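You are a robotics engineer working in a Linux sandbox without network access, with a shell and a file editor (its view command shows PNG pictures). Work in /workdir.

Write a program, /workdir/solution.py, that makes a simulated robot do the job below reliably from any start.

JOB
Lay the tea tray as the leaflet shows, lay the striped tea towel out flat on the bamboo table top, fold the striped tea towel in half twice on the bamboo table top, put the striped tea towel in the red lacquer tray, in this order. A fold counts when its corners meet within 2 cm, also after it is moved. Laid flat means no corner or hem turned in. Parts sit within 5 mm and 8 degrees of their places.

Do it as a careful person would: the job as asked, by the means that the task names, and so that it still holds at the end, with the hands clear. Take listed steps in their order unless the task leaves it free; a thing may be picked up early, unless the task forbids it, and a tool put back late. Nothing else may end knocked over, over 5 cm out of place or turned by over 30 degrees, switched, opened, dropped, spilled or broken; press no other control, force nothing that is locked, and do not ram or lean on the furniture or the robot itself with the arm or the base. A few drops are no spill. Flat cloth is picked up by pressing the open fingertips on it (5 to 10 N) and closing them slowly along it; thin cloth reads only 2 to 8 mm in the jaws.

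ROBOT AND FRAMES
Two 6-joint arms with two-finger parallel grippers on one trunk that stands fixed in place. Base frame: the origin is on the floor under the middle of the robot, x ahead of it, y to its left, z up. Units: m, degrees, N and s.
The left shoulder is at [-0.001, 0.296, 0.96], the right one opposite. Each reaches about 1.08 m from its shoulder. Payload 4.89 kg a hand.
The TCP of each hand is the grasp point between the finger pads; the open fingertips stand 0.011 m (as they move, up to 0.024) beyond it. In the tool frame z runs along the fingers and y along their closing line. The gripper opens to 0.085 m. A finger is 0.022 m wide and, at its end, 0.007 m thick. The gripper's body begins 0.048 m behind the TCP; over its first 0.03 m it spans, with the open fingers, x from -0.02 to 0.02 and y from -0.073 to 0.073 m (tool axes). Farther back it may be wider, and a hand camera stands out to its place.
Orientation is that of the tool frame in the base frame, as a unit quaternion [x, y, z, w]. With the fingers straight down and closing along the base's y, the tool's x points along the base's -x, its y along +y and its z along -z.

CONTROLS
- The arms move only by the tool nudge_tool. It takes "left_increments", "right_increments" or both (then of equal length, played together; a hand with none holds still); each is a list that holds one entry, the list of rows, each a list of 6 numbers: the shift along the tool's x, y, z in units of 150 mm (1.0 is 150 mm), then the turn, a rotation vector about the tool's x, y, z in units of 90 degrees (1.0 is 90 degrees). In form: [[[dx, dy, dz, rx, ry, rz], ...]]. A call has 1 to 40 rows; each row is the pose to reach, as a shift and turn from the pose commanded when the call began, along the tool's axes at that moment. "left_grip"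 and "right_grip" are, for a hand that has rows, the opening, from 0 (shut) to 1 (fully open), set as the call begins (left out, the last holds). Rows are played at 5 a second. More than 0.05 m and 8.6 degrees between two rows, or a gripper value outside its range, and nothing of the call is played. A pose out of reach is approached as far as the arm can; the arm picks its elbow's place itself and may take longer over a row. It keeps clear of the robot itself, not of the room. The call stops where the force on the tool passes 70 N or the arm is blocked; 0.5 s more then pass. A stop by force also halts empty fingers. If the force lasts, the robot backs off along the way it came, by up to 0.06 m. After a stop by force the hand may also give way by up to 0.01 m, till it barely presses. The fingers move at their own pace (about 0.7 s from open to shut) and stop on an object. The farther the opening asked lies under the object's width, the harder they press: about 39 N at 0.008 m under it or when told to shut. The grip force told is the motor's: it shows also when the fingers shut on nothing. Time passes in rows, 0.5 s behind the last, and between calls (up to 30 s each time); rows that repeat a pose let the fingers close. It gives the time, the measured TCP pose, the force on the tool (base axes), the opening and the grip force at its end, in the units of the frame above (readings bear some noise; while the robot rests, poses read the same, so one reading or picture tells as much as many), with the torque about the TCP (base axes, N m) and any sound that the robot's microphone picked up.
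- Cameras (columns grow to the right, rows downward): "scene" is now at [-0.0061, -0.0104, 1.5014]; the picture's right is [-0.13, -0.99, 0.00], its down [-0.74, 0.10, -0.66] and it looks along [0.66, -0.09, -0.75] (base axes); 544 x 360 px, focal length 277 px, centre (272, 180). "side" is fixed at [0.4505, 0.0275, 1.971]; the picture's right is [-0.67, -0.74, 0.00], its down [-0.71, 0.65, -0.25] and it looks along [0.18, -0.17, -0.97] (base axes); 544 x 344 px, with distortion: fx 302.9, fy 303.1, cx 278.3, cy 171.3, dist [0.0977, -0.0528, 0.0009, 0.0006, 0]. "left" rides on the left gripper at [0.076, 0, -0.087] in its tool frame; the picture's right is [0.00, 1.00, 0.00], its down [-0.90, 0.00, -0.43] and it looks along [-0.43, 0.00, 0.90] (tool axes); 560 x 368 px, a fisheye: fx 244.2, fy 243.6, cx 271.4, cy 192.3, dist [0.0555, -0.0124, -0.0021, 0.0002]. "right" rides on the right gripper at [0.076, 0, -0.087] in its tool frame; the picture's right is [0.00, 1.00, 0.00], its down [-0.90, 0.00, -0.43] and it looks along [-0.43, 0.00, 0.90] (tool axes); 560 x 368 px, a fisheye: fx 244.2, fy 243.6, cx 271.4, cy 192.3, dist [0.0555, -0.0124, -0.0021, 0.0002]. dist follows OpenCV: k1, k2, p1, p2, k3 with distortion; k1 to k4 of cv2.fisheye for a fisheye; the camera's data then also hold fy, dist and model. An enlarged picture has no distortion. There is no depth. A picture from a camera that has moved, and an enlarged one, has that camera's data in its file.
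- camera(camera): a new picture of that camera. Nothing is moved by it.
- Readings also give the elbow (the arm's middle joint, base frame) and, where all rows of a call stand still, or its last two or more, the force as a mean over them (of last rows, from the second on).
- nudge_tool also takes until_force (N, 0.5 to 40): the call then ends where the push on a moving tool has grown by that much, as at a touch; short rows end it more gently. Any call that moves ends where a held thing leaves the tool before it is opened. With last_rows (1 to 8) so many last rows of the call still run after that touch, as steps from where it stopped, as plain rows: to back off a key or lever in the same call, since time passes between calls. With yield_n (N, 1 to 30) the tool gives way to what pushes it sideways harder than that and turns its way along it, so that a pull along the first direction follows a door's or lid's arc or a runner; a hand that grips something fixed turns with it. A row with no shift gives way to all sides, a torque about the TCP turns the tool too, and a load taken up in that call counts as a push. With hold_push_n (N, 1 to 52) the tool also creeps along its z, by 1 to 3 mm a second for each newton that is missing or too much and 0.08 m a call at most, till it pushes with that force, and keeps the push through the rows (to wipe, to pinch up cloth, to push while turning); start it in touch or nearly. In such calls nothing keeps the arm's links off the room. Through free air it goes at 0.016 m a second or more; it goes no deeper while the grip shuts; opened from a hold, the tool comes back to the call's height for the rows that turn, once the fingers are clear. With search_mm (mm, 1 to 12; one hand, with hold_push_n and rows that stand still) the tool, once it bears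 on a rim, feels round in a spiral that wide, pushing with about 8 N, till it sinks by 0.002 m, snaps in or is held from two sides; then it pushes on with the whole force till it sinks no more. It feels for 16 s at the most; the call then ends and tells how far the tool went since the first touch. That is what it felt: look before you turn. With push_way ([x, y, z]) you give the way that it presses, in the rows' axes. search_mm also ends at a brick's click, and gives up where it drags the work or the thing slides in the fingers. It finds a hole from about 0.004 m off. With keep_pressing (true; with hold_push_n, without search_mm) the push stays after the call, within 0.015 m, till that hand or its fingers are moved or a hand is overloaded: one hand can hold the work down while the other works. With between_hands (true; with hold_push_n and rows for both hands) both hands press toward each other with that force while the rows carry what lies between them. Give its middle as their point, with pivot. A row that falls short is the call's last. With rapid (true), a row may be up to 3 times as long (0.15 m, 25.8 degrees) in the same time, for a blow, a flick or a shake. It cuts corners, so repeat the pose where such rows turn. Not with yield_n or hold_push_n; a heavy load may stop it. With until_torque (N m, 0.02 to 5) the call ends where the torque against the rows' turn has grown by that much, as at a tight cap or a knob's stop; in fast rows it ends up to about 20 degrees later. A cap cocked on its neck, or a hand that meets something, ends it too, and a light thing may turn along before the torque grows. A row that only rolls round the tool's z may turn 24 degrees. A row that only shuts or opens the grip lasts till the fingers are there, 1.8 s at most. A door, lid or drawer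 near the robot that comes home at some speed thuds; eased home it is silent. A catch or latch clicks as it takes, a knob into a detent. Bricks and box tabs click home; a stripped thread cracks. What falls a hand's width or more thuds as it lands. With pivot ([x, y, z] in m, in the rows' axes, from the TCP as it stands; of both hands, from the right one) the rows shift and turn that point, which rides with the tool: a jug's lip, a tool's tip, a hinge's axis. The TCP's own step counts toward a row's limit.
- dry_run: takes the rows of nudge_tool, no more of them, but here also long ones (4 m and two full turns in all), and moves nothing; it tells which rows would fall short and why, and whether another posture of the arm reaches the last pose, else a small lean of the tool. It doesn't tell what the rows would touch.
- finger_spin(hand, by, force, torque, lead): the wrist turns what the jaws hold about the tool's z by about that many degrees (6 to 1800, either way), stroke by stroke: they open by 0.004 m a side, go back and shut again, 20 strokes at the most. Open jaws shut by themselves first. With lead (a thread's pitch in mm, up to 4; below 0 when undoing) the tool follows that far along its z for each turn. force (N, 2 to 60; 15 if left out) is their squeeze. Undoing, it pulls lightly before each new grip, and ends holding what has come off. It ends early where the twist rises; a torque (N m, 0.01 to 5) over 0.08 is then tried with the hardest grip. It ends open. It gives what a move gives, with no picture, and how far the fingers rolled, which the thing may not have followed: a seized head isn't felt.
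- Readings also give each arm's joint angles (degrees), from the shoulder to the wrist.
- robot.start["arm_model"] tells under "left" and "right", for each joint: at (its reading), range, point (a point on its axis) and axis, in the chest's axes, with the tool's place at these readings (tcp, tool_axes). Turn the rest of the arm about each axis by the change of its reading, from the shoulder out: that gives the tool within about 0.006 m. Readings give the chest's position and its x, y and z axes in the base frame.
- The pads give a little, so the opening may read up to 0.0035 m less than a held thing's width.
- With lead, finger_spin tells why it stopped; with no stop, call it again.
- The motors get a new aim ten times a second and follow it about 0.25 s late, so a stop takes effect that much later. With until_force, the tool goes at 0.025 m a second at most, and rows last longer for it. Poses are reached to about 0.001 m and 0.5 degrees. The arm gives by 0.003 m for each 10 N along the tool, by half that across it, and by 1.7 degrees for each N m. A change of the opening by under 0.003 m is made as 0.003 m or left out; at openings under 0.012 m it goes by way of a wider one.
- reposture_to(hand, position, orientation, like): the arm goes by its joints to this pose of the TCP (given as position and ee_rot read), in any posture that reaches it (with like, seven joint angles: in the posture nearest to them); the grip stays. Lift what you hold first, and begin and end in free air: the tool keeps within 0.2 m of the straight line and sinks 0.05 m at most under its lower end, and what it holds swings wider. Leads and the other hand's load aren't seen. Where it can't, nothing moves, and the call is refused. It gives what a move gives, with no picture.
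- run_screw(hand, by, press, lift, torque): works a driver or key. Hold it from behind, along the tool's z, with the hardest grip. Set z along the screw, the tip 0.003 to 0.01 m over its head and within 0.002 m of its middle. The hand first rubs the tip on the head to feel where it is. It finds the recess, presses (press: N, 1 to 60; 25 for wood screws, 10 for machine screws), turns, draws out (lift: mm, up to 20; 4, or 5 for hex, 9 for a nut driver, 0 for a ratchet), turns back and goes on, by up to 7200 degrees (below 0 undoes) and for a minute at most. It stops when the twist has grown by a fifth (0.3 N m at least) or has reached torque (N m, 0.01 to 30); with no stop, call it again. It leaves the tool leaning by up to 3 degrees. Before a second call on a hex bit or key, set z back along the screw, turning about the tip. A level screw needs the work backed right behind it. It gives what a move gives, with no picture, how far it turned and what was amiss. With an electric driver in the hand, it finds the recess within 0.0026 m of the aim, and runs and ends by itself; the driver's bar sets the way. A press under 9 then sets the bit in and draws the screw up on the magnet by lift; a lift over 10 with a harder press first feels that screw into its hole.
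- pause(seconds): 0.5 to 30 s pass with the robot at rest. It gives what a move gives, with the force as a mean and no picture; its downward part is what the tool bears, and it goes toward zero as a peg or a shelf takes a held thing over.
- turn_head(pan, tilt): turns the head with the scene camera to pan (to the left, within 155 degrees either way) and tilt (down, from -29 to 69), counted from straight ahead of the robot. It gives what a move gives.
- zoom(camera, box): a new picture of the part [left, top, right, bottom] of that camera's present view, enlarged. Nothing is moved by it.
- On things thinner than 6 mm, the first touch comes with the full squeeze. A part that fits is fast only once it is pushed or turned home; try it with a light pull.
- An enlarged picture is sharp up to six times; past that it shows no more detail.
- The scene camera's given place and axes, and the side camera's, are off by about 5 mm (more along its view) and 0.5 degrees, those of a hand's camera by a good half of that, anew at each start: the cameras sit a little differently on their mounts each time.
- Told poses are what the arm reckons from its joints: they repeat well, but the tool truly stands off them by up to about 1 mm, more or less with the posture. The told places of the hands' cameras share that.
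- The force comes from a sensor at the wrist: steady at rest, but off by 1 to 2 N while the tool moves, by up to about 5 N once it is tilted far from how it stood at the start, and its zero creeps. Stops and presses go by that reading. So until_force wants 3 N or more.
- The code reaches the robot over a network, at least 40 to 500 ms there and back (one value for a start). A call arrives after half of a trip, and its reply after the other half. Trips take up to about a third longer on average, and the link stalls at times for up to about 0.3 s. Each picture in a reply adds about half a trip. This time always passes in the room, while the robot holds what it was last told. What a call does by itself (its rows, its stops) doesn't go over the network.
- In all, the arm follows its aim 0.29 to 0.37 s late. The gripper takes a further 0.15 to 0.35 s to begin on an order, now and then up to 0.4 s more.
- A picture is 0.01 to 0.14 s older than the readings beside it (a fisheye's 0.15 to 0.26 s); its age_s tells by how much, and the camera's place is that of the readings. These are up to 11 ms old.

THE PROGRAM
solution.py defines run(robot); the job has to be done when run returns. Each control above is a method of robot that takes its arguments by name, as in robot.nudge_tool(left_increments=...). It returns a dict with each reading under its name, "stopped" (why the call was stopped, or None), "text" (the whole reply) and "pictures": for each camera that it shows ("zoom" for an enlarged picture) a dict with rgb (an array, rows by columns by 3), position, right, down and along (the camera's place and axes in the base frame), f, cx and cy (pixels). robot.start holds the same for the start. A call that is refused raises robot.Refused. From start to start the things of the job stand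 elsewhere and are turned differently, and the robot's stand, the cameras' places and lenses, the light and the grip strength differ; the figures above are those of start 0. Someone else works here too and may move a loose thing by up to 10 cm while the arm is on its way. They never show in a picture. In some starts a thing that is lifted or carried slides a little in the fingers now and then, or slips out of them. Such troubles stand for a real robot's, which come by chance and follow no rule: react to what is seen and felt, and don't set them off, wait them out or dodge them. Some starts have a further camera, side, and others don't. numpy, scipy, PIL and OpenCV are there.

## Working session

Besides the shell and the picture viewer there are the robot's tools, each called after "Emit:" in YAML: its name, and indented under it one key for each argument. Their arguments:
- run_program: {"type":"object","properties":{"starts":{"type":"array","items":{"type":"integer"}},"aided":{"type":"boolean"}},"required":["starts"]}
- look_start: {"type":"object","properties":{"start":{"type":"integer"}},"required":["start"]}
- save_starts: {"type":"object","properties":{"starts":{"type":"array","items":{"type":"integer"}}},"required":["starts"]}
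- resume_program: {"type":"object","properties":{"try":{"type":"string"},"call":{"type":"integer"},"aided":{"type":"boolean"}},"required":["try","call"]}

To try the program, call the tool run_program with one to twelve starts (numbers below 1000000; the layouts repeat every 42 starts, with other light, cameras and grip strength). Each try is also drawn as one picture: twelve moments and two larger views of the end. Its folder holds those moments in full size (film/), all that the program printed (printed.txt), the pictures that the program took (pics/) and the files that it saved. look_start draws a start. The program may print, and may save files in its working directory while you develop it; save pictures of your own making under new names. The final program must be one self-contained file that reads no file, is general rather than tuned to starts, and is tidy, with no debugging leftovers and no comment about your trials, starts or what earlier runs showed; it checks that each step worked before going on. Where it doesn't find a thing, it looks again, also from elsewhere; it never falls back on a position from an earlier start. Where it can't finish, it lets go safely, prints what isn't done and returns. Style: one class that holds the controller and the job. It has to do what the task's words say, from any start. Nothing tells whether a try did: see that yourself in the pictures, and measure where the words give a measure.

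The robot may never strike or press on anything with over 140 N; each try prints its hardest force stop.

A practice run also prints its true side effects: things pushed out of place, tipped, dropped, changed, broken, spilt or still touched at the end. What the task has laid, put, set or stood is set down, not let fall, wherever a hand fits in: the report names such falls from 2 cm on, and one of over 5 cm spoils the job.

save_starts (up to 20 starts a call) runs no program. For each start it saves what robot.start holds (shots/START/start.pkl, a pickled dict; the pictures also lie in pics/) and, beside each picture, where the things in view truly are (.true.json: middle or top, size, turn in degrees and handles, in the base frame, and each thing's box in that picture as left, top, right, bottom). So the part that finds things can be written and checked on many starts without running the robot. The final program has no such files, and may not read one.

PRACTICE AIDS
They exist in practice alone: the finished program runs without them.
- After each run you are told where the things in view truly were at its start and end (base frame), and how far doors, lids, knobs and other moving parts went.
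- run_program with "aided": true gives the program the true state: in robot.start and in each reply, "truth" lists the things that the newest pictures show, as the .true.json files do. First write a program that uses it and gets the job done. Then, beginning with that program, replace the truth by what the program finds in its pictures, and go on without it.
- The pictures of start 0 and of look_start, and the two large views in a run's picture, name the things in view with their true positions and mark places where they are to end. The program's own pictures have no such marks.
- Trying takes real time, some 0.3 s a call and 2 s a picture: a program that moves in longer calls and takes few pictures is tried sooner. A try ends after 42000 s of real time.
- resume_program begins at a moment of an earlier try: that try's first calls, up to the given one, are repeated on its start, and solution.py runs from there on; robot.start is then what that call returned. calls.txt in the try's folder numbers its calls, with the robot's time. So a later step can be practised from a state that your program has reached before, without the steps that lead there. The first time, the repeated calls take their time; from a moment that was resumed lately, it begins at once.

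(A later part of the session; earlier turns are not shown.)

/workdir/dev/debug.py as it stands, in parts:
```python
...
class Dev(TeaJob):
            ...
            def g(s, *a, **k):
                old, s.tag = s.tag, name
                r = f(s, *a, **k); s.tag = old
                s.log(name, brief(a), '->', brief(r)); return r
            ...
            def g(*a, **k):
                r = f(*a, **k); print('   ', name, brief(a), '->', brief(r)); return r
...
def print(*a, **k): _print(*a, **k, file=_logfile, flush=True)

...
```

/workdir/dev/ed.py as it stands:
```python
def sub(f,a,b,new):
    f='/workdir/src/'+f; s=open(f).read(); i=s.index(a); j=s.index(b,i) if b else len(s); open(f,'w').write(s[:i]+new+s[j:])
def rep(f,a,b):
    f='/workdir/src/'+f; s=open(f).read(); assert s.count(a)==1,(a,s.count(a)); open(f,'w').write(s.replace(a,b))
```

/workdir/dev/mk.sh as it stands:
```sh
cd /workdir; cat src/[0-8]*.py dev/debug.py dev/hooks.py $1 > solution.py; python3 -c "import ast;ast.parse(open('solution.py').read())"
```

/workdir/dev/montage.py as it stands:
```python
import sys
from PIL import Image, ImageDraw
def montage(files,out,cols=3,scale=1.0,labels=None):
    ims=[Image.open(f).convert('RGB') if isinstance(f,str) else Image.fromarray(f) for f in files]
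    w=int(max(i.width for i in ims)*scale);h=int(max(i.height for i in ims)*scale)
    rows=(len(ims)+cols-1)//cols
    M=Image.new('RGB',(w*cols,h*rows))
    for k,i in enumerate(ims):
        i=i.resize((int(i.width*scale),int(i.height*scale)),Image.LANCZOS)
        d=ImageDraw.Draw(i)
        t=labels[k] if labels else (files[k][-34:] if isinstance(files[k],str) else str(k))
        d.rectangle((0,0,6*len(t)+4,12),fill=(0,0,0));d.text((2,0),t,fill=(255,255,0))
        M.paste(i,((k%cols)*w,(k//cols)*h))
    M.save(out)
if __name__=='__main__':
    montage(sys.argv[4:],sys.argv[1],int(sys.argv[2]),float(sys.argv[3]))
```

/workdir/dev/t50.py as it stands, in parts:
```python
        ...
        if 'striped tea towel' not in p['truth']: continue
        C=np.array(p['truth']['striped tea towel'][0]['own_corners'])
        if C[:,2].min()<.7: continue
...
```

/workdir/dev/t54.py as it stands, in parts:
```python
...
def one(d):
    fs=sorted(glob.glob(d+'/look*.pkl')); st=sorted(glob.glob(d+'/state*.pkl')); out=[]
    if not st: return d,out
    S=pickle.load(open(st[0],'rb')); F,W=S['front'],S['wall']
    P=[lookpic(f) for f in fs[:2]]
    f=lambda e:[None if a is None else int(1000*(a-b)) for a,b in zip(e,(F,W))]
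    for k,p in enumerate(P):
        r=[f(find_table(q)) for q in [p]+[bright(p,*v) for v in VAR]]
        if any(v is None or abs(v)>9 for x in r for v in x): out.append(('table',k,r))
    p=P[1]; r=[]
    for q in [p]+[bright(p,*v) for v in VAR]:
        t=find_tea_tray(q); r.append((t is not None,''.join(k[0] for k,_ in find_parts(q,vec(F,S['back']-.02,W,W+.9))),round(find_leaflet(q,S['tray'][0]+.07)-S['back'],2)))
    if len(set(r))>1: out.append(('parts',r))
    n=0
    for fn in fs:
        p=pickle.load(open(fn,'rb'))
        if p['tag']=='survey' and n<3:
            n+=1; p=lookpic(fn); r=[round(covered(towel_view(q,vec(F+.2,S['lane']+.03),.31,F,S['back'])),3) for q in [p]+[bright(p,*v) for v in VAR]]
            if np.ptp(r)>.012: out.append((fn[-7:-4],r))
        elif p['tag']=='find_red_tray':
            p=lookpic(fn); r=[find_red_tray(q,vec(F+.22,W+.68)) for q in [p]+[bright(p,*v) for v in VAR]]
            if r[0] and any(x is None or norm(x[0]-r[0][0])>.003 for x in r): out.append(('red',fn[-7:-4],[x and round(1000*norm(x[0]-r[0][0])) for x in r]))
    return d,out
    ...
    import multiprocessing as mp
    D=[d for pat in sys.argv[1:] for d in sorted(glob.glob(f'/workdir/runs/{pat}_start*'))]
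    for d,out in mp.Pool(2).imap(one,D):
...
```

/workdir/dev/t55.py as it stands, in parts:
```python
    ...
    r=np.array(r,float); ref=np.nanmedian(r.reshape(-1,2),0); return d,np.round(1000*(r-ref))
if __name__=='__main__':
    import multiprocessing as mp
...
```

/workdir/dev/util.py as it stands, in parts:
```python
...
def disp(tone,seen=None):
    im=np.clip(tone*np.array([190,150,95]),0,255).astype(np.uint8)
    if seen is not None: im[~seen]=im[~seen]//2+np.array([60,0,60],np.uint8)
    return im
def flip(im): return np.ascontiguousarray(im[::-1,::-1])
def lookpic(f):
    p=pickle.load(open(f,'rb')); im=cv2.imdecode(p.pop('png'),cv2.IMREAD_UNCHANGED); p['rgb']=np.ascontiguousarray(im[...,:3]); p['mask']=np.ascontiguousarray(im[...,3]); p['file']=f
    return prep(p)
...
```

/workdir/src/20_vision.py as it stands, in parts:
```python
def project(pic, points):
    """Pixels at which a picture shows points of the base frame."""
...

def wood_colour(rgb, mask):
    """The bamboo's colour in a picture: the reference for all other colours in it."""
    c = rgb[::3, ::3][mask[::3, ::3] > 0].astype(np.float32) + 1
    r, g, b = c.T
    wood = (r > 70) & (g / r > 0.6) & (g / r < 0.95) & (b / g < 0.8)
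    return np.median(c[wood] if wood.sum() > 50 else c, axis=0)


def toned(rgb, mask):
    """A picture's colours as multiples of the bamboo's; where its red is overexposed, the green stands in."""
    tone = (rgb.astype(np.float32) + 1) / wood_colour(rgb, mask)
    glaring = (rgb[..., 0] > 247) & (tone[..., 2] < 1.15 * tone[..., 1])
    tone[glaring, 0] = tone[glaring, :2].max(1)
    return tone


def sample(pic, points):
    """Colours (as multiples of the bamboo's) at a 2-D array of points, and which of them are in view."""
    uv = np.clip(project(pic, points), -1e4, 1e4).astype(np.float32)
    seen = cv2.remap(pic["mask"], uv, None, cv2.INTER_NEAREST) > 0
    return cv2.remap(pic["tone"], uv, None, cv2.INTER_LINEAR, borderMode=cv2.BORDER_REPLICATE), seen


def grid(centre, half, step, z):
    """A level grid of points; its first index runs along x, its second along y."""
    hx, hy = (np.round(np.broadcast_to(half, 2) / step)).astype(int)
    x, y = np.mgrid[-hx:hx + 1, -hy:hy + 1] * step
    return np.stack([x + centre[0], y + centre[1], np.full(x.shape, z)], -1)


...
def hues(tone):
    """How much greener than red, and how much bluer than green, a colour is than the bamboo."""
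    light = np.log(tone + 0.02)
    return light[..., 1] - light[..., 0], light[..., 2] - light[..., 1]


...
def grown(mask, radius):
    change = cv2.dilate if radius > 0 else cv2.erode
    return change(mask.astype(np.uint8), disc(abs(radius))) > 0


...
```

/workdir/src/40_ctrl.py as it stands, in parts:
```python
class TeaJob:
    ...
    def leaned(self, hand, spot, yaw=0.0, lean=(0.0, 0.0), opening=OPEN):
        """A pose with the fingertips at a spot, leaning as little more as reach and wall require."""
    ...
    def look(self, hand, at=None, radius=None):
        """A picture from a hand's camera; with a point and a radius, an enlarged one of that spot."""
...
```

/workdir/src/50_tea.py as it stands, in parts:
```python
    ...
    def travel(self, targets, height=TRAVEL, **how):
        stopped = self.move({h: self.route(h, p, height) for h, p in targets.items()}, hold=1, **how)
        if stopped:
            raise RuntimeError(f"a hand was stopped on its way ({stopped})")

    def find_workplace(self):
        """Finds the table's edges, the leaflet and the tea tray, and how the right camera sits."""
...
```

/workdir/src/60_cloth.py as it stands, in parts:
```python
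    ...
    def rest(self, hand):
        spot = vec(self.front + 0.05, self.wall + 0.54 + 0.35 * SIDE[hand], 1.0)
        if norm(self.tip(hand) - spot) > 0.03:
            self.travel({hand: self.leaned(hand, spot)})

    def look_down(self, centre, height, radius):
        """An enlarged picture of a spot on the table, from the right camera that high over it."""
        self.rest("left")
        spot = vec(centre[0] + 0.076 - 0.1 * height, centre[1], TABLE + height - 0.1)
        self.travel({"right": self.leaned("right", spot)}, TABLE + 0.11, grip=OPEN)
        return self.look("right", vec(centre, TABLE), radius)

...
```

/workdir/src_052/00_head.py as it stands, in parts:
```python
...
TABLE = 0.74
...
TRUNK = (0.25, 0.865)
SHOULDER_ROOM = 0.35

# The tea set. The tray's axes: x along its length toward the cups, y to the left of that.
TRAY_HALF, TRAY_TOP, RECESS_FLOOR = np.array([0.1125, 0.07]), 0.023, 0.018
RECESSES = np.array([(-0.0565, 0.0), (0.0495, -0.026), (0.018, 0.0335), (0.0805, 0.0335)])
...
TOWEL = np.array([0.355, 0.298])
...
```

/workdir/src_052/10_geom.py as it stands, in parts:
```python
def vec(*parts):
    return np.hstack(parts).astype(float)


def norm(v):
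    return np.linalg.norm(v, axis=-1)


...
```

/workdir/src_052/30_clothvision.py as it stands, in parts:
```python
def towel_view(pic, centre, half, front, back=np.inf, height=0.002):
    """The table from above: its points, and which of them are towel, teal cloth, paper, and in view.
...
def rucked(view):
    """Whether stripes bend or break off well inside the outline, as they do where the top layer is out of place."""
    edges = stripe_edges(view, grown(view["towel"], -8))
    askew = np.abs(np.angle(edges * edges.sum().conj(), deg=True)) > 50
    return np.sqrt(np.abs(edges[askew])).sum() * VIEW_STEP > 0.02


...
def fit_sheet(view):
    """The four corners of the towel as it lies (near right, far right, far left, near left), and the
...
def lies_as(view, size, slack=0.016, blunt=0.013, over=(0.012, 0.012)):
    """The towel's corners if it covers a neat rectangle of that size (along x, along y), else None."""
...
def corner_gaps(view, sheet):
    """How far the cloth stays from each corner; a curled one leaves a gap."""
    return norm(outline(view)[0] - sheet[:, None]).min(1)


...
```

View /workdir/view/m.jpg

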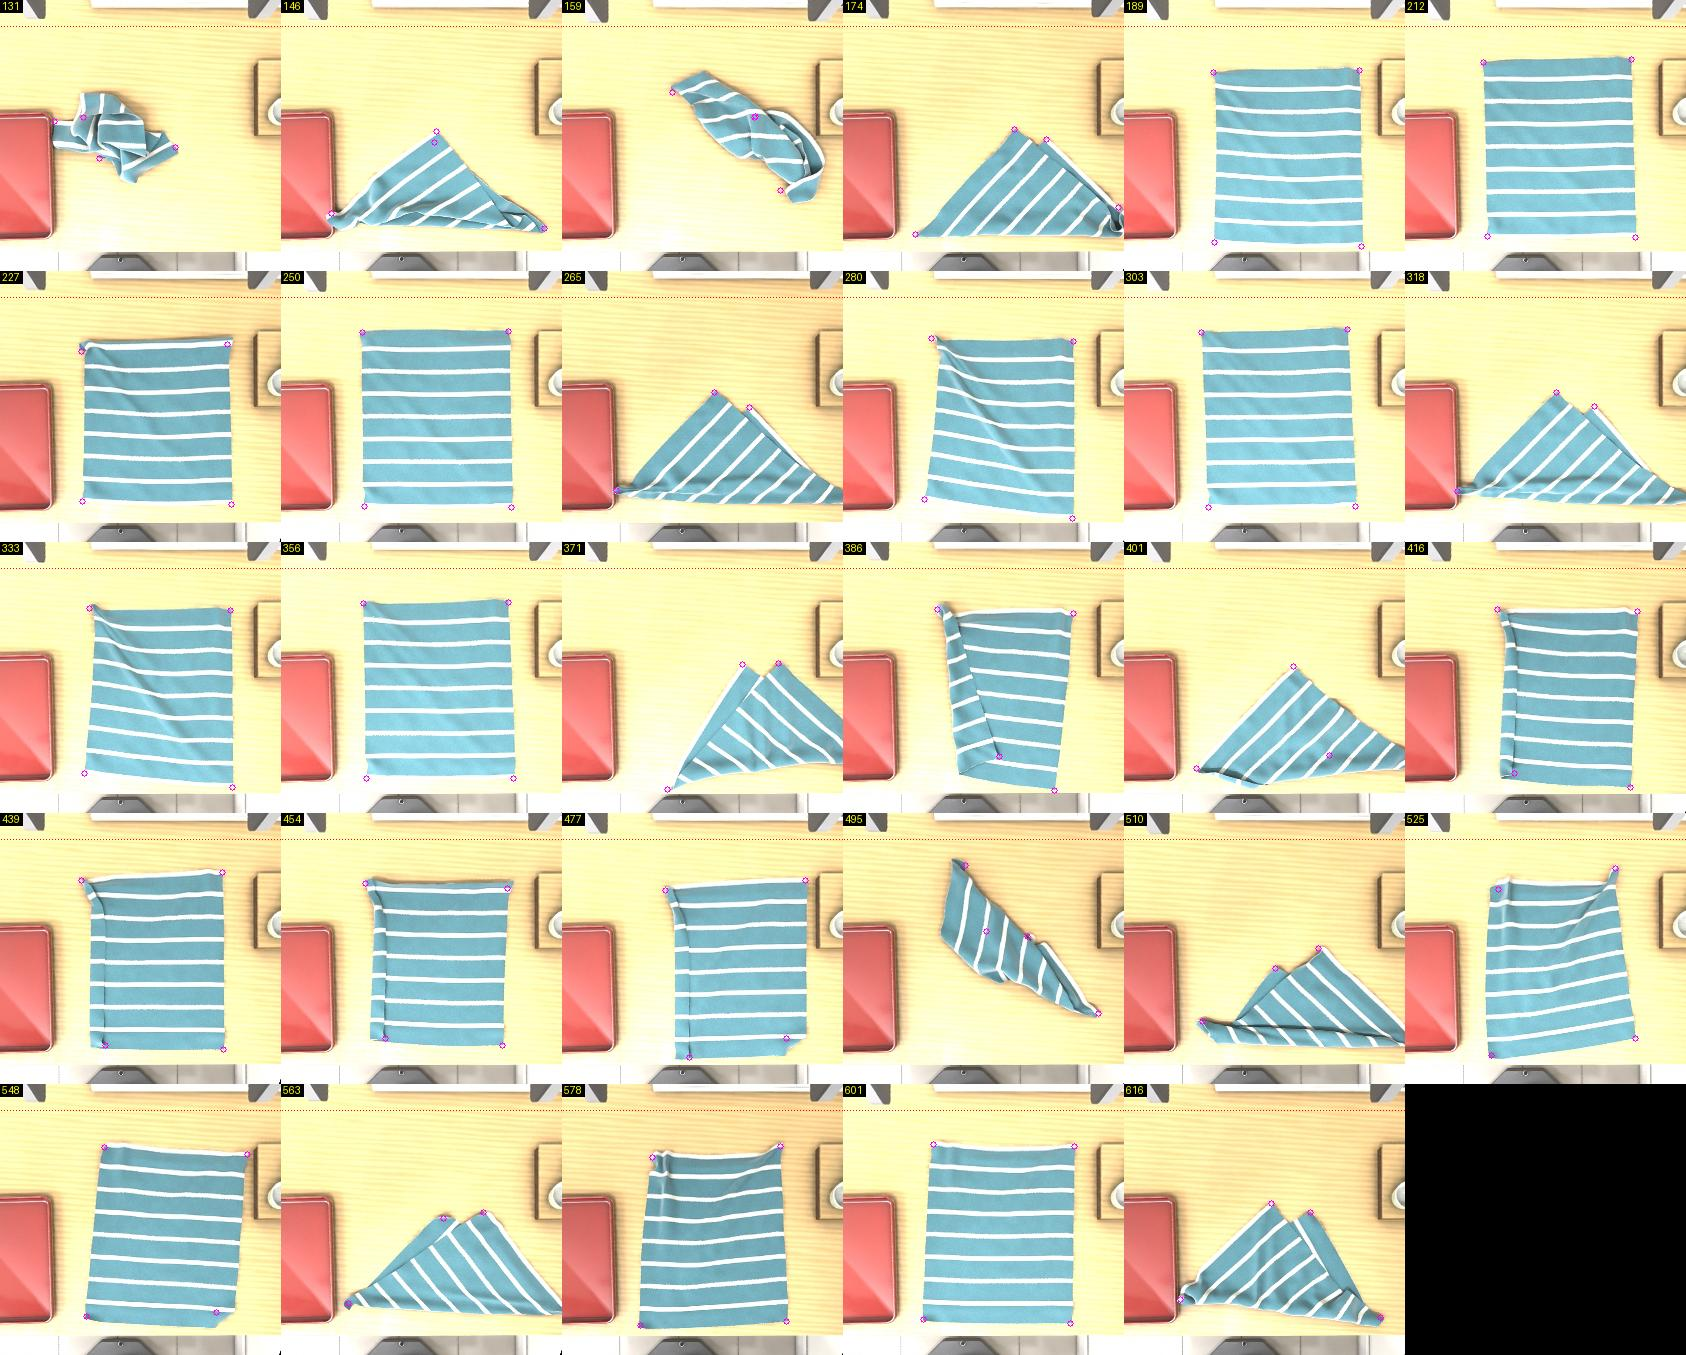

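```bash
cd /workdir; cat > dev/t56.py <<'EOF'
exec(open('/workdir/dev/util.py').read())
import collections
for d in sorted(sum((glob.glob('/workdir/runs/'+a+'_start*') for a in sys.argv[1:]),[])):
    T=collections.defaultdict(list)
    for f in sorted(glob.glob(d+'/look*.pkl')):
        p=pickle.load(open(f,'rb')); tag=p['tag'] if p['tag'] in('survey','find_red_tray','lay_tea_tray','locate') else None
        if tag is None or len(T[tag])>3: continue
        p=lookpic(f); c=p['rgb'][::3,::3][p['mask'][::3,::3]>0].astype(float)+1; r,g,b=c.T
        w=(r>70)&(g/r>.6)&(b/g<.85)&((g/r<.95)|(r>250)); T[tag].append([np.median(b[w]),np.percentile(b[w],97),100*(r[w]>250).mean(),100*(g[w]>250).mean()])
    print(d[14:],' '.join(f'{k[:6]} {np.max(v,0).round().astype(int).tolist()}' for k,v in T.items()))
EOF
python3 dev/t56.py 059 053 052 | sed 's/,//g'
```

```text
052_start11 lay_te [99 147 5 0] locate [107 133 0 0] find_r [121 184 34 0] survey [109 155 8 0]
052_start12 lay_te [88 128 1 0] locate [118 149 4 0] find_r [119 160 1 0] survey [113 160 2 0]
052_start13 lay_te [107 143 3 0] locate [122 152 0 0] find_r [128 170 12 0] survey [126 164 28 0]
052_start16 lay_te [108 141 0 0] locate [130 159 0 0] find_r [135 186 0 0] survey [144 197 44 2]
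052_start18 lay_te [118 168 0 0] locate [124 160 0 0] find_r [152 205 48 6] survey [155 205 56 13]
052_start23 lay_te [112 157 0 0] locate [120 157 0 0] find_r [137 184 0 0] survey [129 178 0 0]
052_start27 lay_te [94 135 0 0] locate [102 130 0 0] find_r [122 169 13 0] survey [111 152 0 0]
052_start31 lay_te [112 145 0 0] locate [125 149 0 0] find_r [148 187 44 0] survey [134 179 12 0]
052_start6 lay_te [106 154 0 0] locate [117 149 0 0] find_r [142 198 42 5] survey [130 185 19 1]
052_start7 lay_te [104 149 0 0] locate [116 145 0 0] find_r [128 172 0 0] survey [129 178 9 0]
052_start8 lay_te [113 151 0 0] locate [146 174 38 0] find_r [153 197 58 4] survey [161 210 74 19]
052_start9 lay_te [88 146 0 0] locate [118 144 8 0] find_r [125 173 32 0] survey [124 181 33 2]
053_start42 lay_te [131 176 11 0] locate [141 167 33 0] find_r [143 172 39 1] survey [146 186 50 1]
053_start43 lay_te [135 176 30 0] locate [163 200 83 15] find_r [153 198 60 2] survey [158 205 74 12]
053_start44 lay_te [106 145 0 0] locate [125 157 5 0] find_r [130 181 5 0] survey [147 199 58 4]
053_start45 lay_te [105 137 0 0] locate [133 171 23 0] find_r [143 193 42 1] survey [150 195 61 3]
053_start46 lay_te [102 145 0 0] locate [122 146 0 0] find_r [140 159 0 0] survey [141 162 0 0]
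053_start47 lay_te [80 137 0 0] locate [92 158 0 0] find_r [118 161 0 0] survey [119 180 20 0]
053_start52 lay_te [107 145 0 0] locate [133 157 5 0] find_r [131 174 12 0] survey [131 168 16 0]
053_start56 lay_te [99 147 0 0] locate [119 142 0 0] find_r [116 150 0 0] survey [116 159 2 0]
053_start57 lay_te [120 162 0 0] locate [163 193 69 2] find_r [145 191 2 0] survey [156 205 45 6]
053_start59 lay_te [103 146 0 0] locate [119 141 0 0] find_r [135 177 9 0] survey [127 179 15 0]
053_start60 lay_te [97 141 0 0] locate [121 152 8 0] find_r [121 168 0 0] survey [130 175 12 0]
053_start61 
059_start110 lay_te [88 120 0 0] locate [107 139 0 0] find_r [114 162 0 0] survey [115 159 0 0]
059_start128 lay_te [139 187 37 0] locate [156 193 78 6] find_r [162 211 85 22] survey [169 211 85 36]
059_start136 lay_te [109 149 0 0] locate [130 155 0 0] find_r [138 188 0 0] survey [133 183 1 0]
059_start141 lay_te [113 152 0 0] locate [139 171 12 0] find_r [153 206 54 3] survey [144 192 32 0]
059_start145 lay_te [114 157 20 0] locate [131 183 71 0] find_r [126 171 32 0] survey [130 166 52 0]
059_start168 lay_te [150 195 40 4] locate [184 211 95 66] find_r [195 215 88 75] survey [185 214 87 63]
059_start179 lay_te [77 125 0 0] locate [85 108 0 0] find_r [113 163 0 0] survey [109 154 0 0]
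059_start188 lay_te [104 150 0 0] locate [127 164 10 0] find_r [134 183 23 0] survey [131 192 22 0]
059_start199 lay_te [114 177 26 1] locate [118 199 36 1] find_r [146 199 74 18] survey [138 207 59 22]
059_start61 lay_te [144 197 46 5] locate [143 181 42 0] find_r [164 206 84 20] survey [171 210 84 37]
059_start84 lay_te [116 167 38 0] locate [125 201 61 0] find_r [141 175 71 12] survey [125 170 52 0]
059_start85 lay_te [112 165 36 0] locate [131 179 57 0] find_r [148 201 60 23] survey [143 191 61 11]
```

```bash
cd /workdir; cat > dev/t57.py <<'EOF'
exec(open('/workdir/dev/util.py').read())
import matplotlib; matplotlib.use('Agg'); import matplotlib.pyplot as plt
fig,ax=plt.subplots(3,4,figsize=(15,10.5))
for a,spec in zip(ax,sys.argv[1:]):
    r,n=spec.split(':'); p=lookpic(f'/workdir/runs/{r.replace("_","_start")}/look{int(n):03d}.pkl'); im=p['rgb']; a[0].imshow(im); a[0].set_title(spec)
    c=im[p['mask']>0][::7].astype(float); a[1].scatter(c[:,2],c[:,1],s=1,c=c/300); a[1].set_xlabel('B'); a[1].set_ylabel('G'); a[2].scatter(c[:,2],c[:,0],s=1,c=c/300); a[2].set_ylabel('R')
    a[3].imshow(im[...,2],cmap='turbo',vmin=100,vmax=255)
plt.tight_layout(); plt.savefig('/workdir/view/m.jpg',dpi=90)
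EOF
python3 dev/t57.py 059_168:250 059_199:288 059_128:207 2>&1 | tail -2; ls runs/059_start128/look2* | head -3
```

```text
    ^^^^^^^^^^^^^^^^^
ModuleNotFoundError: No module named 'matplotlib'
runs/059_start128/look201.pkl
runs/059_start128/look203.pkl
runs/059_start128/look205.pkl
```

```bash
cd /workdir; cat > dev/t57.py <<'EOF'
exec(open('/workdir/dev/util.py').read())
rows=[]
for spec in sys.argv[1:]:
    r,n=spec.split(':'); p=lookpic(f'/workdir/runs/{r.replace("_","_start")}/look{int(n):03d}.pkl'); im=p['rgb']; c=im[p['mask']>0]
    out=[cv2.resize(im,(384,384),interpolation=cv2.INTER_AREA)]
    for k in (1,0):
        H=np.log1p(np.histogram2d(c[:,k],c[:,2],128,[[0,256],[0,256]])[0])[::-1]; H=cv2.resize((255-255*H/H.max()).astype(np.uint8),(384,384),interpolation=cv2.INTER_NEAREST); H=np.dstack([H]*3); H[:,::75]=(255,0,0); H[383::-75]=(255,0,0); out.append(H)
    out.append(cv2.resize(cv2.applyColorMap(np.clip((im[...,2]-100.)*255/155,0,255).astype(np.uint8),cv2.COLORMAP_TURBO)[...,::-1],(384,384)))
    rows.append(np.hstack(out)); print(im.shape)
Image.fromarray(np.vstack(rows)).save('/workdir/view/m.jpg',quality=88)
EOF
python3 dev/t57.py 059_168:250 059_199:288 059_128:301
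```

```text
(560, 560, 3)
(560, 560, 3)
(560, 560, 3)
```

View /workdir/view/m.jpg

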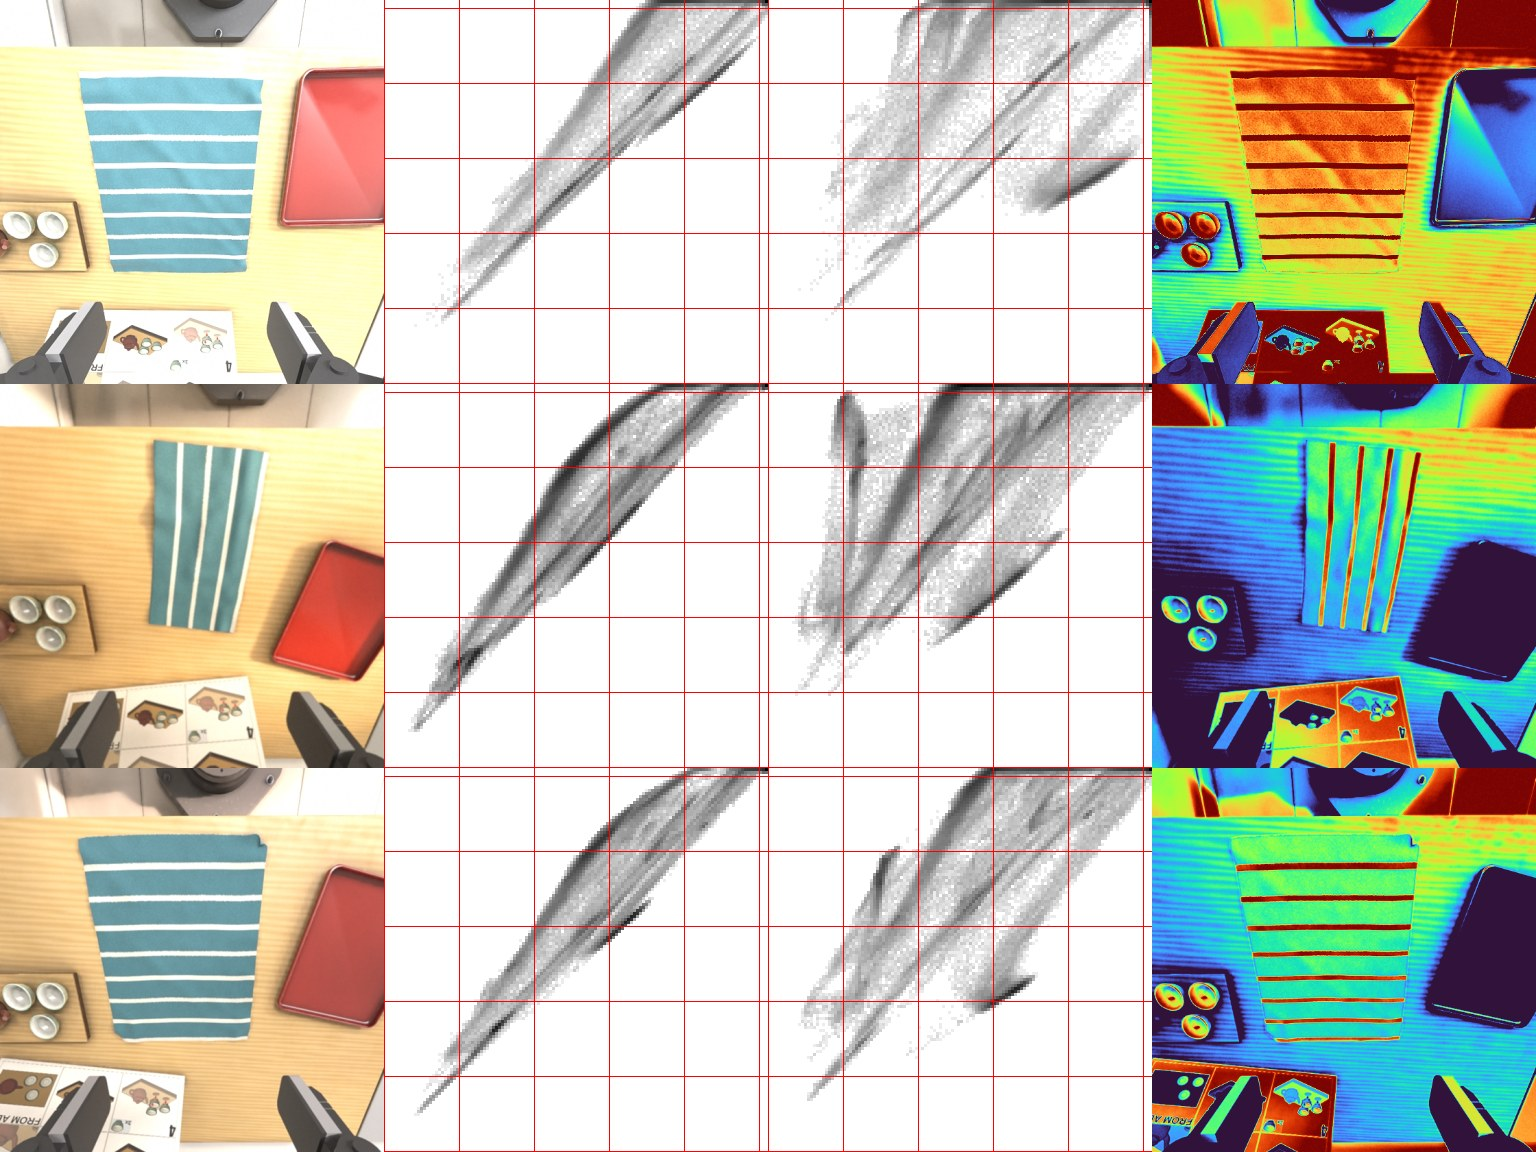

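```bash
cd /workdir; cat > dev/e26.py <<'EOF'
def run(robot):
    global S
    s=S=Dev(robot); s.find_workplace()
    spots=[vec(s.front+x,s.wall+y,TABLE) for x,y in ((.03,.6),(.33,.62),(.03,.42))]
    def tell(name,pic):
        out=[]
        for c in spots:
            uv=project(pic,grid(c,.012,.002,TABLE)).astype(np.float32); ok=(uv>0).all() and (uv<pic['rgb'].shape[1::-1]).all()
            out.append(cv2.remap(pic['rgb'],uv,None,cv2.INTER_LINEAR).mean((0,1)).round().astype(int).tolist() if ok else None)
        print(name,out,'mean',pic['rgb'].mean().round())
    s.lane=s.wall+.46; c=vec(s.front+.2,s.lane+.03)
    tell('survey',s.look_down(c,.47,.31)); tell('wide',s.look('right'))
    for k,r in ((0,.05),(0,.15),(1,.05)): tell(f'zoom{k} {r}',s.look('right',spots[k],r))
    for name,spot,yaw in (('right',(c[0]+.03,c[1]-.15,1.11),0),('high',(c[0]+.03,c[1],1.25),0),('yaw',(c[0],c[1]+.03,1.11),80),('far',(c[0]+.15,c[1],1.11),0),('near',(c[0]-.12,c[1],1.11),0)):
        s.travel({'right':s.leaned('right',vec(spot),yaw)}); tell(name,s.look('right',vec(c,TABLE),.31))
    s.travel({'right':s.leaned('right',vec(c[0]+.03,c[1],1.11))},grip=0); tell('shut',s.look('right',vec(c,TABLE),.31))
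    s.rest('right'); s.travel({'left':s.leaned('left',vec(c[0]+.03,c[1],1.11))}); tell('left',s.look('left',vec(c,TABLE),.31))
    s.rest('left'); tell('scene',robot.camera(camera='scene')['pictures']['scene'])
EOF
sh dev/mk.sh dev/e26.py
```

```text
(no output)
```

Emit:
run_program:
  starts: [168,199]
  aided: true

```text
start 168: the program ran to its end; ended at 49 s after 35 calls; force stops 0; side effects: none; picture: runs/060_start168/film.png
truly, at the start (base frame, m): clay teapot middle [0.616, -0.485, 0.767], turned -85.0 degrees; teapot lid middle [0.533, -0.399, 0.754], turned -167.0 degrees; small tea cup middle [0.576, -0.161, 0.756], turned -163.0 degrees; small tea cup middle [0.538, -0.29, 0.756], turned 76.0 degrees; small tea cup middle [0.773, -0.27, 0.756], turned 49.0 degrees; striped tea towel middle [0.71, -0.041, 0.76], its own corners [[0.745, 0.074, 0.741], [0.672, -0.015, 0.742], [0.694, -0.167, 0.741], [0.753, 0.017, 0.758]], 23% lying open; bamboo table top top [0.834, -0.12, 0.74], turned -90.0 degrees; towel tray top [0.635, 0.181, 0.744], turned -89.0 degrees; red lacquer tray middle [0.635, 0.181, 0.749], turned -89.0 degrees
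truly, at the end (base frame, m): clay teapot middle [0.616, -0.485, 0.767], turned -85.0 degrees; teapot lid middle [0.533, -0.399, 0.754], turned -167.0 degrees; small tea cup middle [0.576, -0.161, 0.756], turned -163.0 degrees; small tea cup middle [0.538, -0.29, 0.756], turned 76.0 degrees; small tea cup middle [0.773, -0.27, 0.756], turned 49.0 degrees; striped tea towel middle [0.71, -0.041, 0.76], its own corners [[0.745, 0.074, 0.741], [0.672, -0.015, 0.742], [0.694, -0.167, 0.741], [0.753, 0.017, 0.758]], 23% lying open; bamboo table top top [0.834, -0.12, 0.74], turned -90.0 degrees; towel tray top [0.635, 0.181, 0.744], turned -89.0 degrees; red lacquer tray middle [0.635, 0.181, 0.749], turned -89.0 degrees; tea tray middle [0.784, -0.435, 0.751], turned -90.0 degrees

start 199: the program ran to its end; ended at 50 s after 35 calls; force stops 0; side effects: none; picture: runs/060_start199/film.png
truly, at the start (base frame, m): clay teapot middle [0.705, -0.525, 0.767], turned -81.0 degrees; teapot lid middle [0.597, -0.575, 0.754], turned -110.0 degrees; small tea cup middle [0.609, -0.47, 0.756], turned -90.0 degrees; small tea cup middle [0.588, -0.355, 0.756], turned 156.0 degrees; small tea cup middle [0.692, -0.287, 0.756], turned -22.0 degrees; striped tea towel middle [0.773, -0.124, 0.759], its own corners [[0.764, -0.008, 0.741], [0.745, -0.134, 0.741], [0.798, -0.23, 0.741], [0.893, -0.062, 0.749]], 24% lying open; bamboo table top top [0.884, -0.17, 0.74], turned -90.0 degrees; towel tray top [0.828, 0.135, 0.744], turned -105.0 degrees; red lacquer tray middle [0.828, 0.135, 0.749], turned -105.0 degrees
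truly, at the end (base frame, m): clay teapot middle [0.705, -0.525, 0.767], turned -81.0 degrees; teapot lid middle [0.597, -0.575, 0.754], turned -110.0 degrees; small tea cup middle [0.609, -0.47, 0.756], turned -90.0 degrees; small tea cup middle [0.588, -0.355, 0.756], turned 156.0 degrees; small tea cup middle [0.692, -0.287, 0.756], turned -22.0 degrees; striped tea towel middle [0.773, -0.124, 0.759], its own corners [[0.764, -0.008, 0.741], [0.745, -0.134, 0.741], [0.798, -0.23, 0.741], [0.893, -0.062, 0.749]], 24% lying open; bamboo table top top [0.884, -0.17, 0.74], turned -90.0 degrees; towel tray top [0.828, 0.135, 0.744], turned -105.0 degrees; tea tray middle [0.834, -0.485, 0.751], turned -90.0 degrees; red lacquer tray middle [0.828, 0.135, 0.749], turned -105.0 degrees
```

```bash
cd /workdir; cat runs/060_start168/log.txt runs/060_start199/log.txt | cut -c1-150
```

```text
survey [[255, 255, 230], [254, 247, 177], [255, 255, 208]] mean 203.0
wide [[254, 232, 180], [233, 196, 141], [253, 220, 165]] mean 168.0
zoom0 0.05 [[255, 255, 247], None, None] mean 228.0
zoom0 0.15 [[255, 255, 240], None, None] mean 199.0
zoom1 0.05 [None, [255, 252, 184], None] mean 215.0
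right [[255, 255, 207], [252, 220, 160], [254, 252, 201]] mean 213.0
high [[255, 255, 234], [254, 252, 186], [255, 255, 217]] mean 215.0
yaw [[255, 255, 216], [254, 227, 164], [254, 254, 198]] mean 196.0
far [None, [254, 233, 169], None] mean 200.0
near [[255, 255, 217], [254, 252, 184], [255, 255, 209]] mean 207.0
shut [[255, 255, 243], [255, 254, 188], [255, 255, 221]] mean 204.0
left [[228, 199, 152], [229, 196, 141], [224, 196, 145]] mean 166.0
scene [[200, 169, 118], [179, 151, 108], [196, 167, 118]] mean 176.0
survey [[254, 252, 191], [210, 165, 106], [254, 237, 164]] mean 171.0
wide [[255, 255, 198], [225, 176, 113], [255, 255, 178]] mean 167.0
zoom0 0.05 [[253, 207, 137], None, None] mean 187.0
zoom0 0.15 [[254, 242, 167], None, None] mean 181.0
zoom1 0.05 [None, [205, 160, 104], None] mean 154.0
right [[255, 254, 191], [210, 163, 106], [254, 247, 174]] mean 191.0
high [[255, 251, 186], [209, 164, 106], [254, 236, 163]] mean 177.0
yaw [[255, 252, 193], [206, 161, 104], [254, 236, 166]] mean 170.0
far [None, [209, 165, 108], None] mean 160.0
near [[254, 240, 172], [201, 157, 101], [254, 225, 153]] mean 174.0
shut [[255, 254, 195], [216, 170, 109], [254, 242, 167]] mean 170.0
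left [None, [203, 159, 102], None] mean 174.0
scene [[231, 190, 120], [138, 111, 74], [219, 177, 114]] mean 152.0
```

```bash
cd /workdir; cat > dev/t58.py <<'EOF'
# fit of flat/folded sheets against true corners
exec(open('/workdir/dev/util.py').read())
import re
def one(d):
    st=sorted(glob.glob(d+'/state*.pkl')); out=[]
    if not st: return d,out
    S=pickle.load(open(st[0],'rb'))
    for f in sorted(glob.glob(d+'/look*.pkl')):
        p=pickle.load(open(f,'rb')); T=p['truth'].get('striped tea towel')
        if p['tag']!='survey' or not T: continue
        C=np.array(T[0]['own_corners']); L=np.sort(norm(C-np.roll(C,1,0)))
        if np.abs(L-np.repeat(TOWEL[::-1],2)).max()>.009 or C[:,2].max()>.746: continue
        p=lookpic(f); v=towel_view(p,vec(S['front']+.2,S['lane']+.03),.31,S['front'],S['back']); r=fit_sheet(v)
        if r: out.append((int(f[-7:-4]),round(1000*norm(r[0][:,None]-C[:,:2]).min(1).max()),round(1000*r[1]),round(1000*corner_gaps(v,r[0]).max()),lies_as(v,TOWEL,.012,.035) is not None))
    return d,out
if __name__=='__main__':
    import multiprocessing as mp
    D=[d for pat in sys.argv[1:] for d in sorted(glob.glob(f'/workdir/runs/{pat}_start*'))]
    for d,out in mp.Pool(2).imap(one,D):
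        if out: print(d[14:].replace('start',''),' '.join('%d:%d/%d/%d%s'%(*o[:4],'' if o[4] else 'X') for o in out))
EOF
python3 dev/t58.py 059 053 052 > /tmp/before.txt; cat /tmp/before.txt; cd dev; cat > p_tmp.py <<'EOF'
from ed import *
sub('20_vision.py','def wood_colour(','def sample(','''def wood_colour(rgb, mask):
    """The bamboo's colour in a picture: the reference for all other colours in it."""
    c = rgb[::3, ::3][mask[::3, ::3] > 0].astype(np.float32) + 1
    r, g, b = c.T
    wood = (r > 70) & (g / r > 0.6) & ((g / r < 0.95) | (r > GLARE)) & (b / g < 0.8)
    clear = wood & (r < GLARE)
    if clear.sum() < 50:
        return np.median(c[wood] if wood.any() else c, axis=0)
    return np.median(c[clear] / b[clear, None], axis=0) * np.median(b[wood])


def toned(rgb, mask):
    """A picture's colours as multiples of the bamboo's. Overexposed bamboo gets its own colour back."""
    tone = (rgb.astype(np.float32) + 1) / wood_colour(rgb, mask)
    green, blue = hues(tone)
    glaring = (rgb[..., 0] > GLARE) & (green > -0.03) & (blue < np.where(rgb[..., 1] > GLARE, 0.28, 0.15))
    tone[glaring] = tone[glaring, 2:]
    return tone


''')
rep('00_head.py','''SHOULDER_ROOM = 0.35
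''','''SHOULDER_ROOM = 0.35
# A colour channel is overexposed above this value.
GLARE = 245
''')
EOF
python3 p_tmp.py; cd ..; echo; python3 dev/t58.py 059 053 052 > /tmp/after.txt; cat /tmp/after.txt
```

```text
059_168 212:19/7/9X 250:18/7/9X 303:21/8/11X 356:22/7/14X
059_199 424:9/12/4X
053_42 208:5/2/4
053_60 150:9/2/4
052_12 162:5/2/2
052_27 146:5/2/5
052_7 214:6/2/3

059_168 212:11/4/5 250:10/5/9 303:11/4/5 356:11/5/6
059_199 424:5/3/4
053_42 208:5/2/4
053_60 150:9/2/4
052_12 162:5/2/4
052_27 146:6/2/5
052_7 214:6/2/3
```

```bash
cd /workdir; sed -i 's/>.009 or C\[:,2\].max()>.746/>.014 or C[:,2].max()>.756/' dev/t58.py; python3 dev/t58.py 059 053 052 > /tmp/after.txt; cp src/20_vision.py /tmp/20_new.py; cp src_052/20_vision.py src/20_vision.py; cat >> src/20_vision.py <<'EOF'
def toned(rgb, mask):
    tone = (rgb.astype(np.float32) + 1) / wood_colour(rgb, mask)
    glaring = (rgb[..., 0] > 247) & (tone[..., 2] < 1.15 * tone[..., 1])
    tone[glaring, 0] = tone[glaring, :2].max(1)
    return tone
EOF
python3 dev/t58.py 059 053 052 > /tmp/before.txt; cp /tmp/20_new.py src/20_vision.py; paste -d'\n' /tmp/before.txt /tmp/after.txt | uniq | cut -c1-250
```

```text
059_128 195:24/13/6X 725:27/13/7X
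059_128 195:9/13/6X 725:11/12/5
059_136 151:4/2/6 162:5/2/6 518:6/4/3 556:4/2/2 704:5/2/4
059_136 151:4/2/5 162:5/2/6 518:5/4/3 556:4/2/2 704:6/2/4
059_141 356:9/3/6 556:10/3/5 678:8/4/4
059_141 356:9/3/6 556:9/3/6 678:8/3/4X
059_168 212:19/7/9X 250:18/7/9X 303:21/8/11X 356:22/7/14X 656:24/15/6X 694:22/13/10X 732:26/14/8X
059_168 212:11/4/5 250:10/5/9 303:11/4/5 356:11/5/6 656:6/2/3 694:9/2/3 732:8/3/4
059_179 259:10/2/4 413:8/3/5
059_179 259:9/2/4 413:8/3/5
059_188 215:18/3/11 234:6/3/5
059_199 225:8/12/3X 263:6/2/3 386:20/14/5X 424:9/12/4X 477:12/11/5 631:8/10/3
059_199 225:4/2/6 263:5/2/3 386:5/4/7 424:5/3/4 477:7/2/6 631:4/3/4
059_61 150:11/7/4
059_61 150:6/3/5
059_84 161:6/2/4 431:7/3/4
059_84 161:5/2/3 431:7/3/4
059_85 266:8/3/5 517:8/2/5
059_85 266:7/2/5 517:7/2/6
053_42 208:5/2/4
053_43 180:7/3/3
053_43 180:6/6/4
053_44 139:9/2/7X 162:7/2/5
053_44 139:9/2/7X 162:6/3/4
053_46 218:10/5/6 229:5/4/2
053_46 218:10/4/6 229:5/4/3
053_47 255:26/2/11 274:14/2/4
053_47 255:26/2/11 274:13/2/5
053_57 277:8/2/5
053_60 150:9/2/4
052_11 150:20/2/12 161:6/2/5
052_12 162:5/2/2
052_12 162:5/2/4
052_13 175:5/2/5
052_13 175:4/2/4
052_23 150:15/2/11 161:6/2/4
052_27 146:5/2/5
052_27 146:6/2/5
052_31 223:7/2/3
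052_31 223:6/2/3
052_6 168:19/2/11 179:7/2/5 305:6/2/5
052_7 214:6/2/3
052_8 166:11/3/5 177:4/3/4
052_8 166:11/3/6 177:4/3/5
```

```bash
cd /workdir; cat > dev/t59.py <<'EOF'
# masks: cols RUN_START:n,n
exec(open('/workdir/dev/util.py').read())
ims=[];lab=[]
for spec in sys.argv[2:]:
    r,ns=spec.split(':'); d=f'/workdir/runs/{r.replace("_","_start")}'; S=pickle.load(open(sorted(glob.glob(d+'/state*.pkl'))[0],'rb'))
    for n in ns.split(','):
        p=lookpic(d+f'/look{int(n):03d}.pkl'); v=towel_view(p,vec(S['front']+.2,S['lane']+.03),.31,S['front'],S['back'])
        im=disp(sample(p,v['points'])[0]); im[v['towel']&~grown(v['towel'],-1)]=(255,0,0); im[v['paper']&~grown(v['paper'],-1)]=(0,0,255)
        ims.append(flip(im[60:380,30:370])); lab.append(r+':'+n); f=fit_sheet(v); print(r,n,f and np.round(1000*norm(f[0]-np.roll(f[0],-1,0))),rucked(v))
montage(ims,'/workdir/view/m.jpg',int(sys.argv[1]),1.2,lab)
EOF
python3 dev/t59.py 4 059_128:195,725 059_141:678 053_43:180 059_168:250,356 059_199:288,502
```

```text
059_128 195 [354. 293. 356. 296.] False
059_128 725 [344. 292. 352. 297.] False
059_141 678 [343. 289. 359. 295.] False
053_43 180 [354. 287. 353. 297.] False
059_168 250 [351. 293. 360. 296.] False
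059_168 356 [354. 287. 355. 298.] False
059_199 288 [294. 176. 300. 178.] False
059_199 502 [292. 175. 305. 177.] False
```

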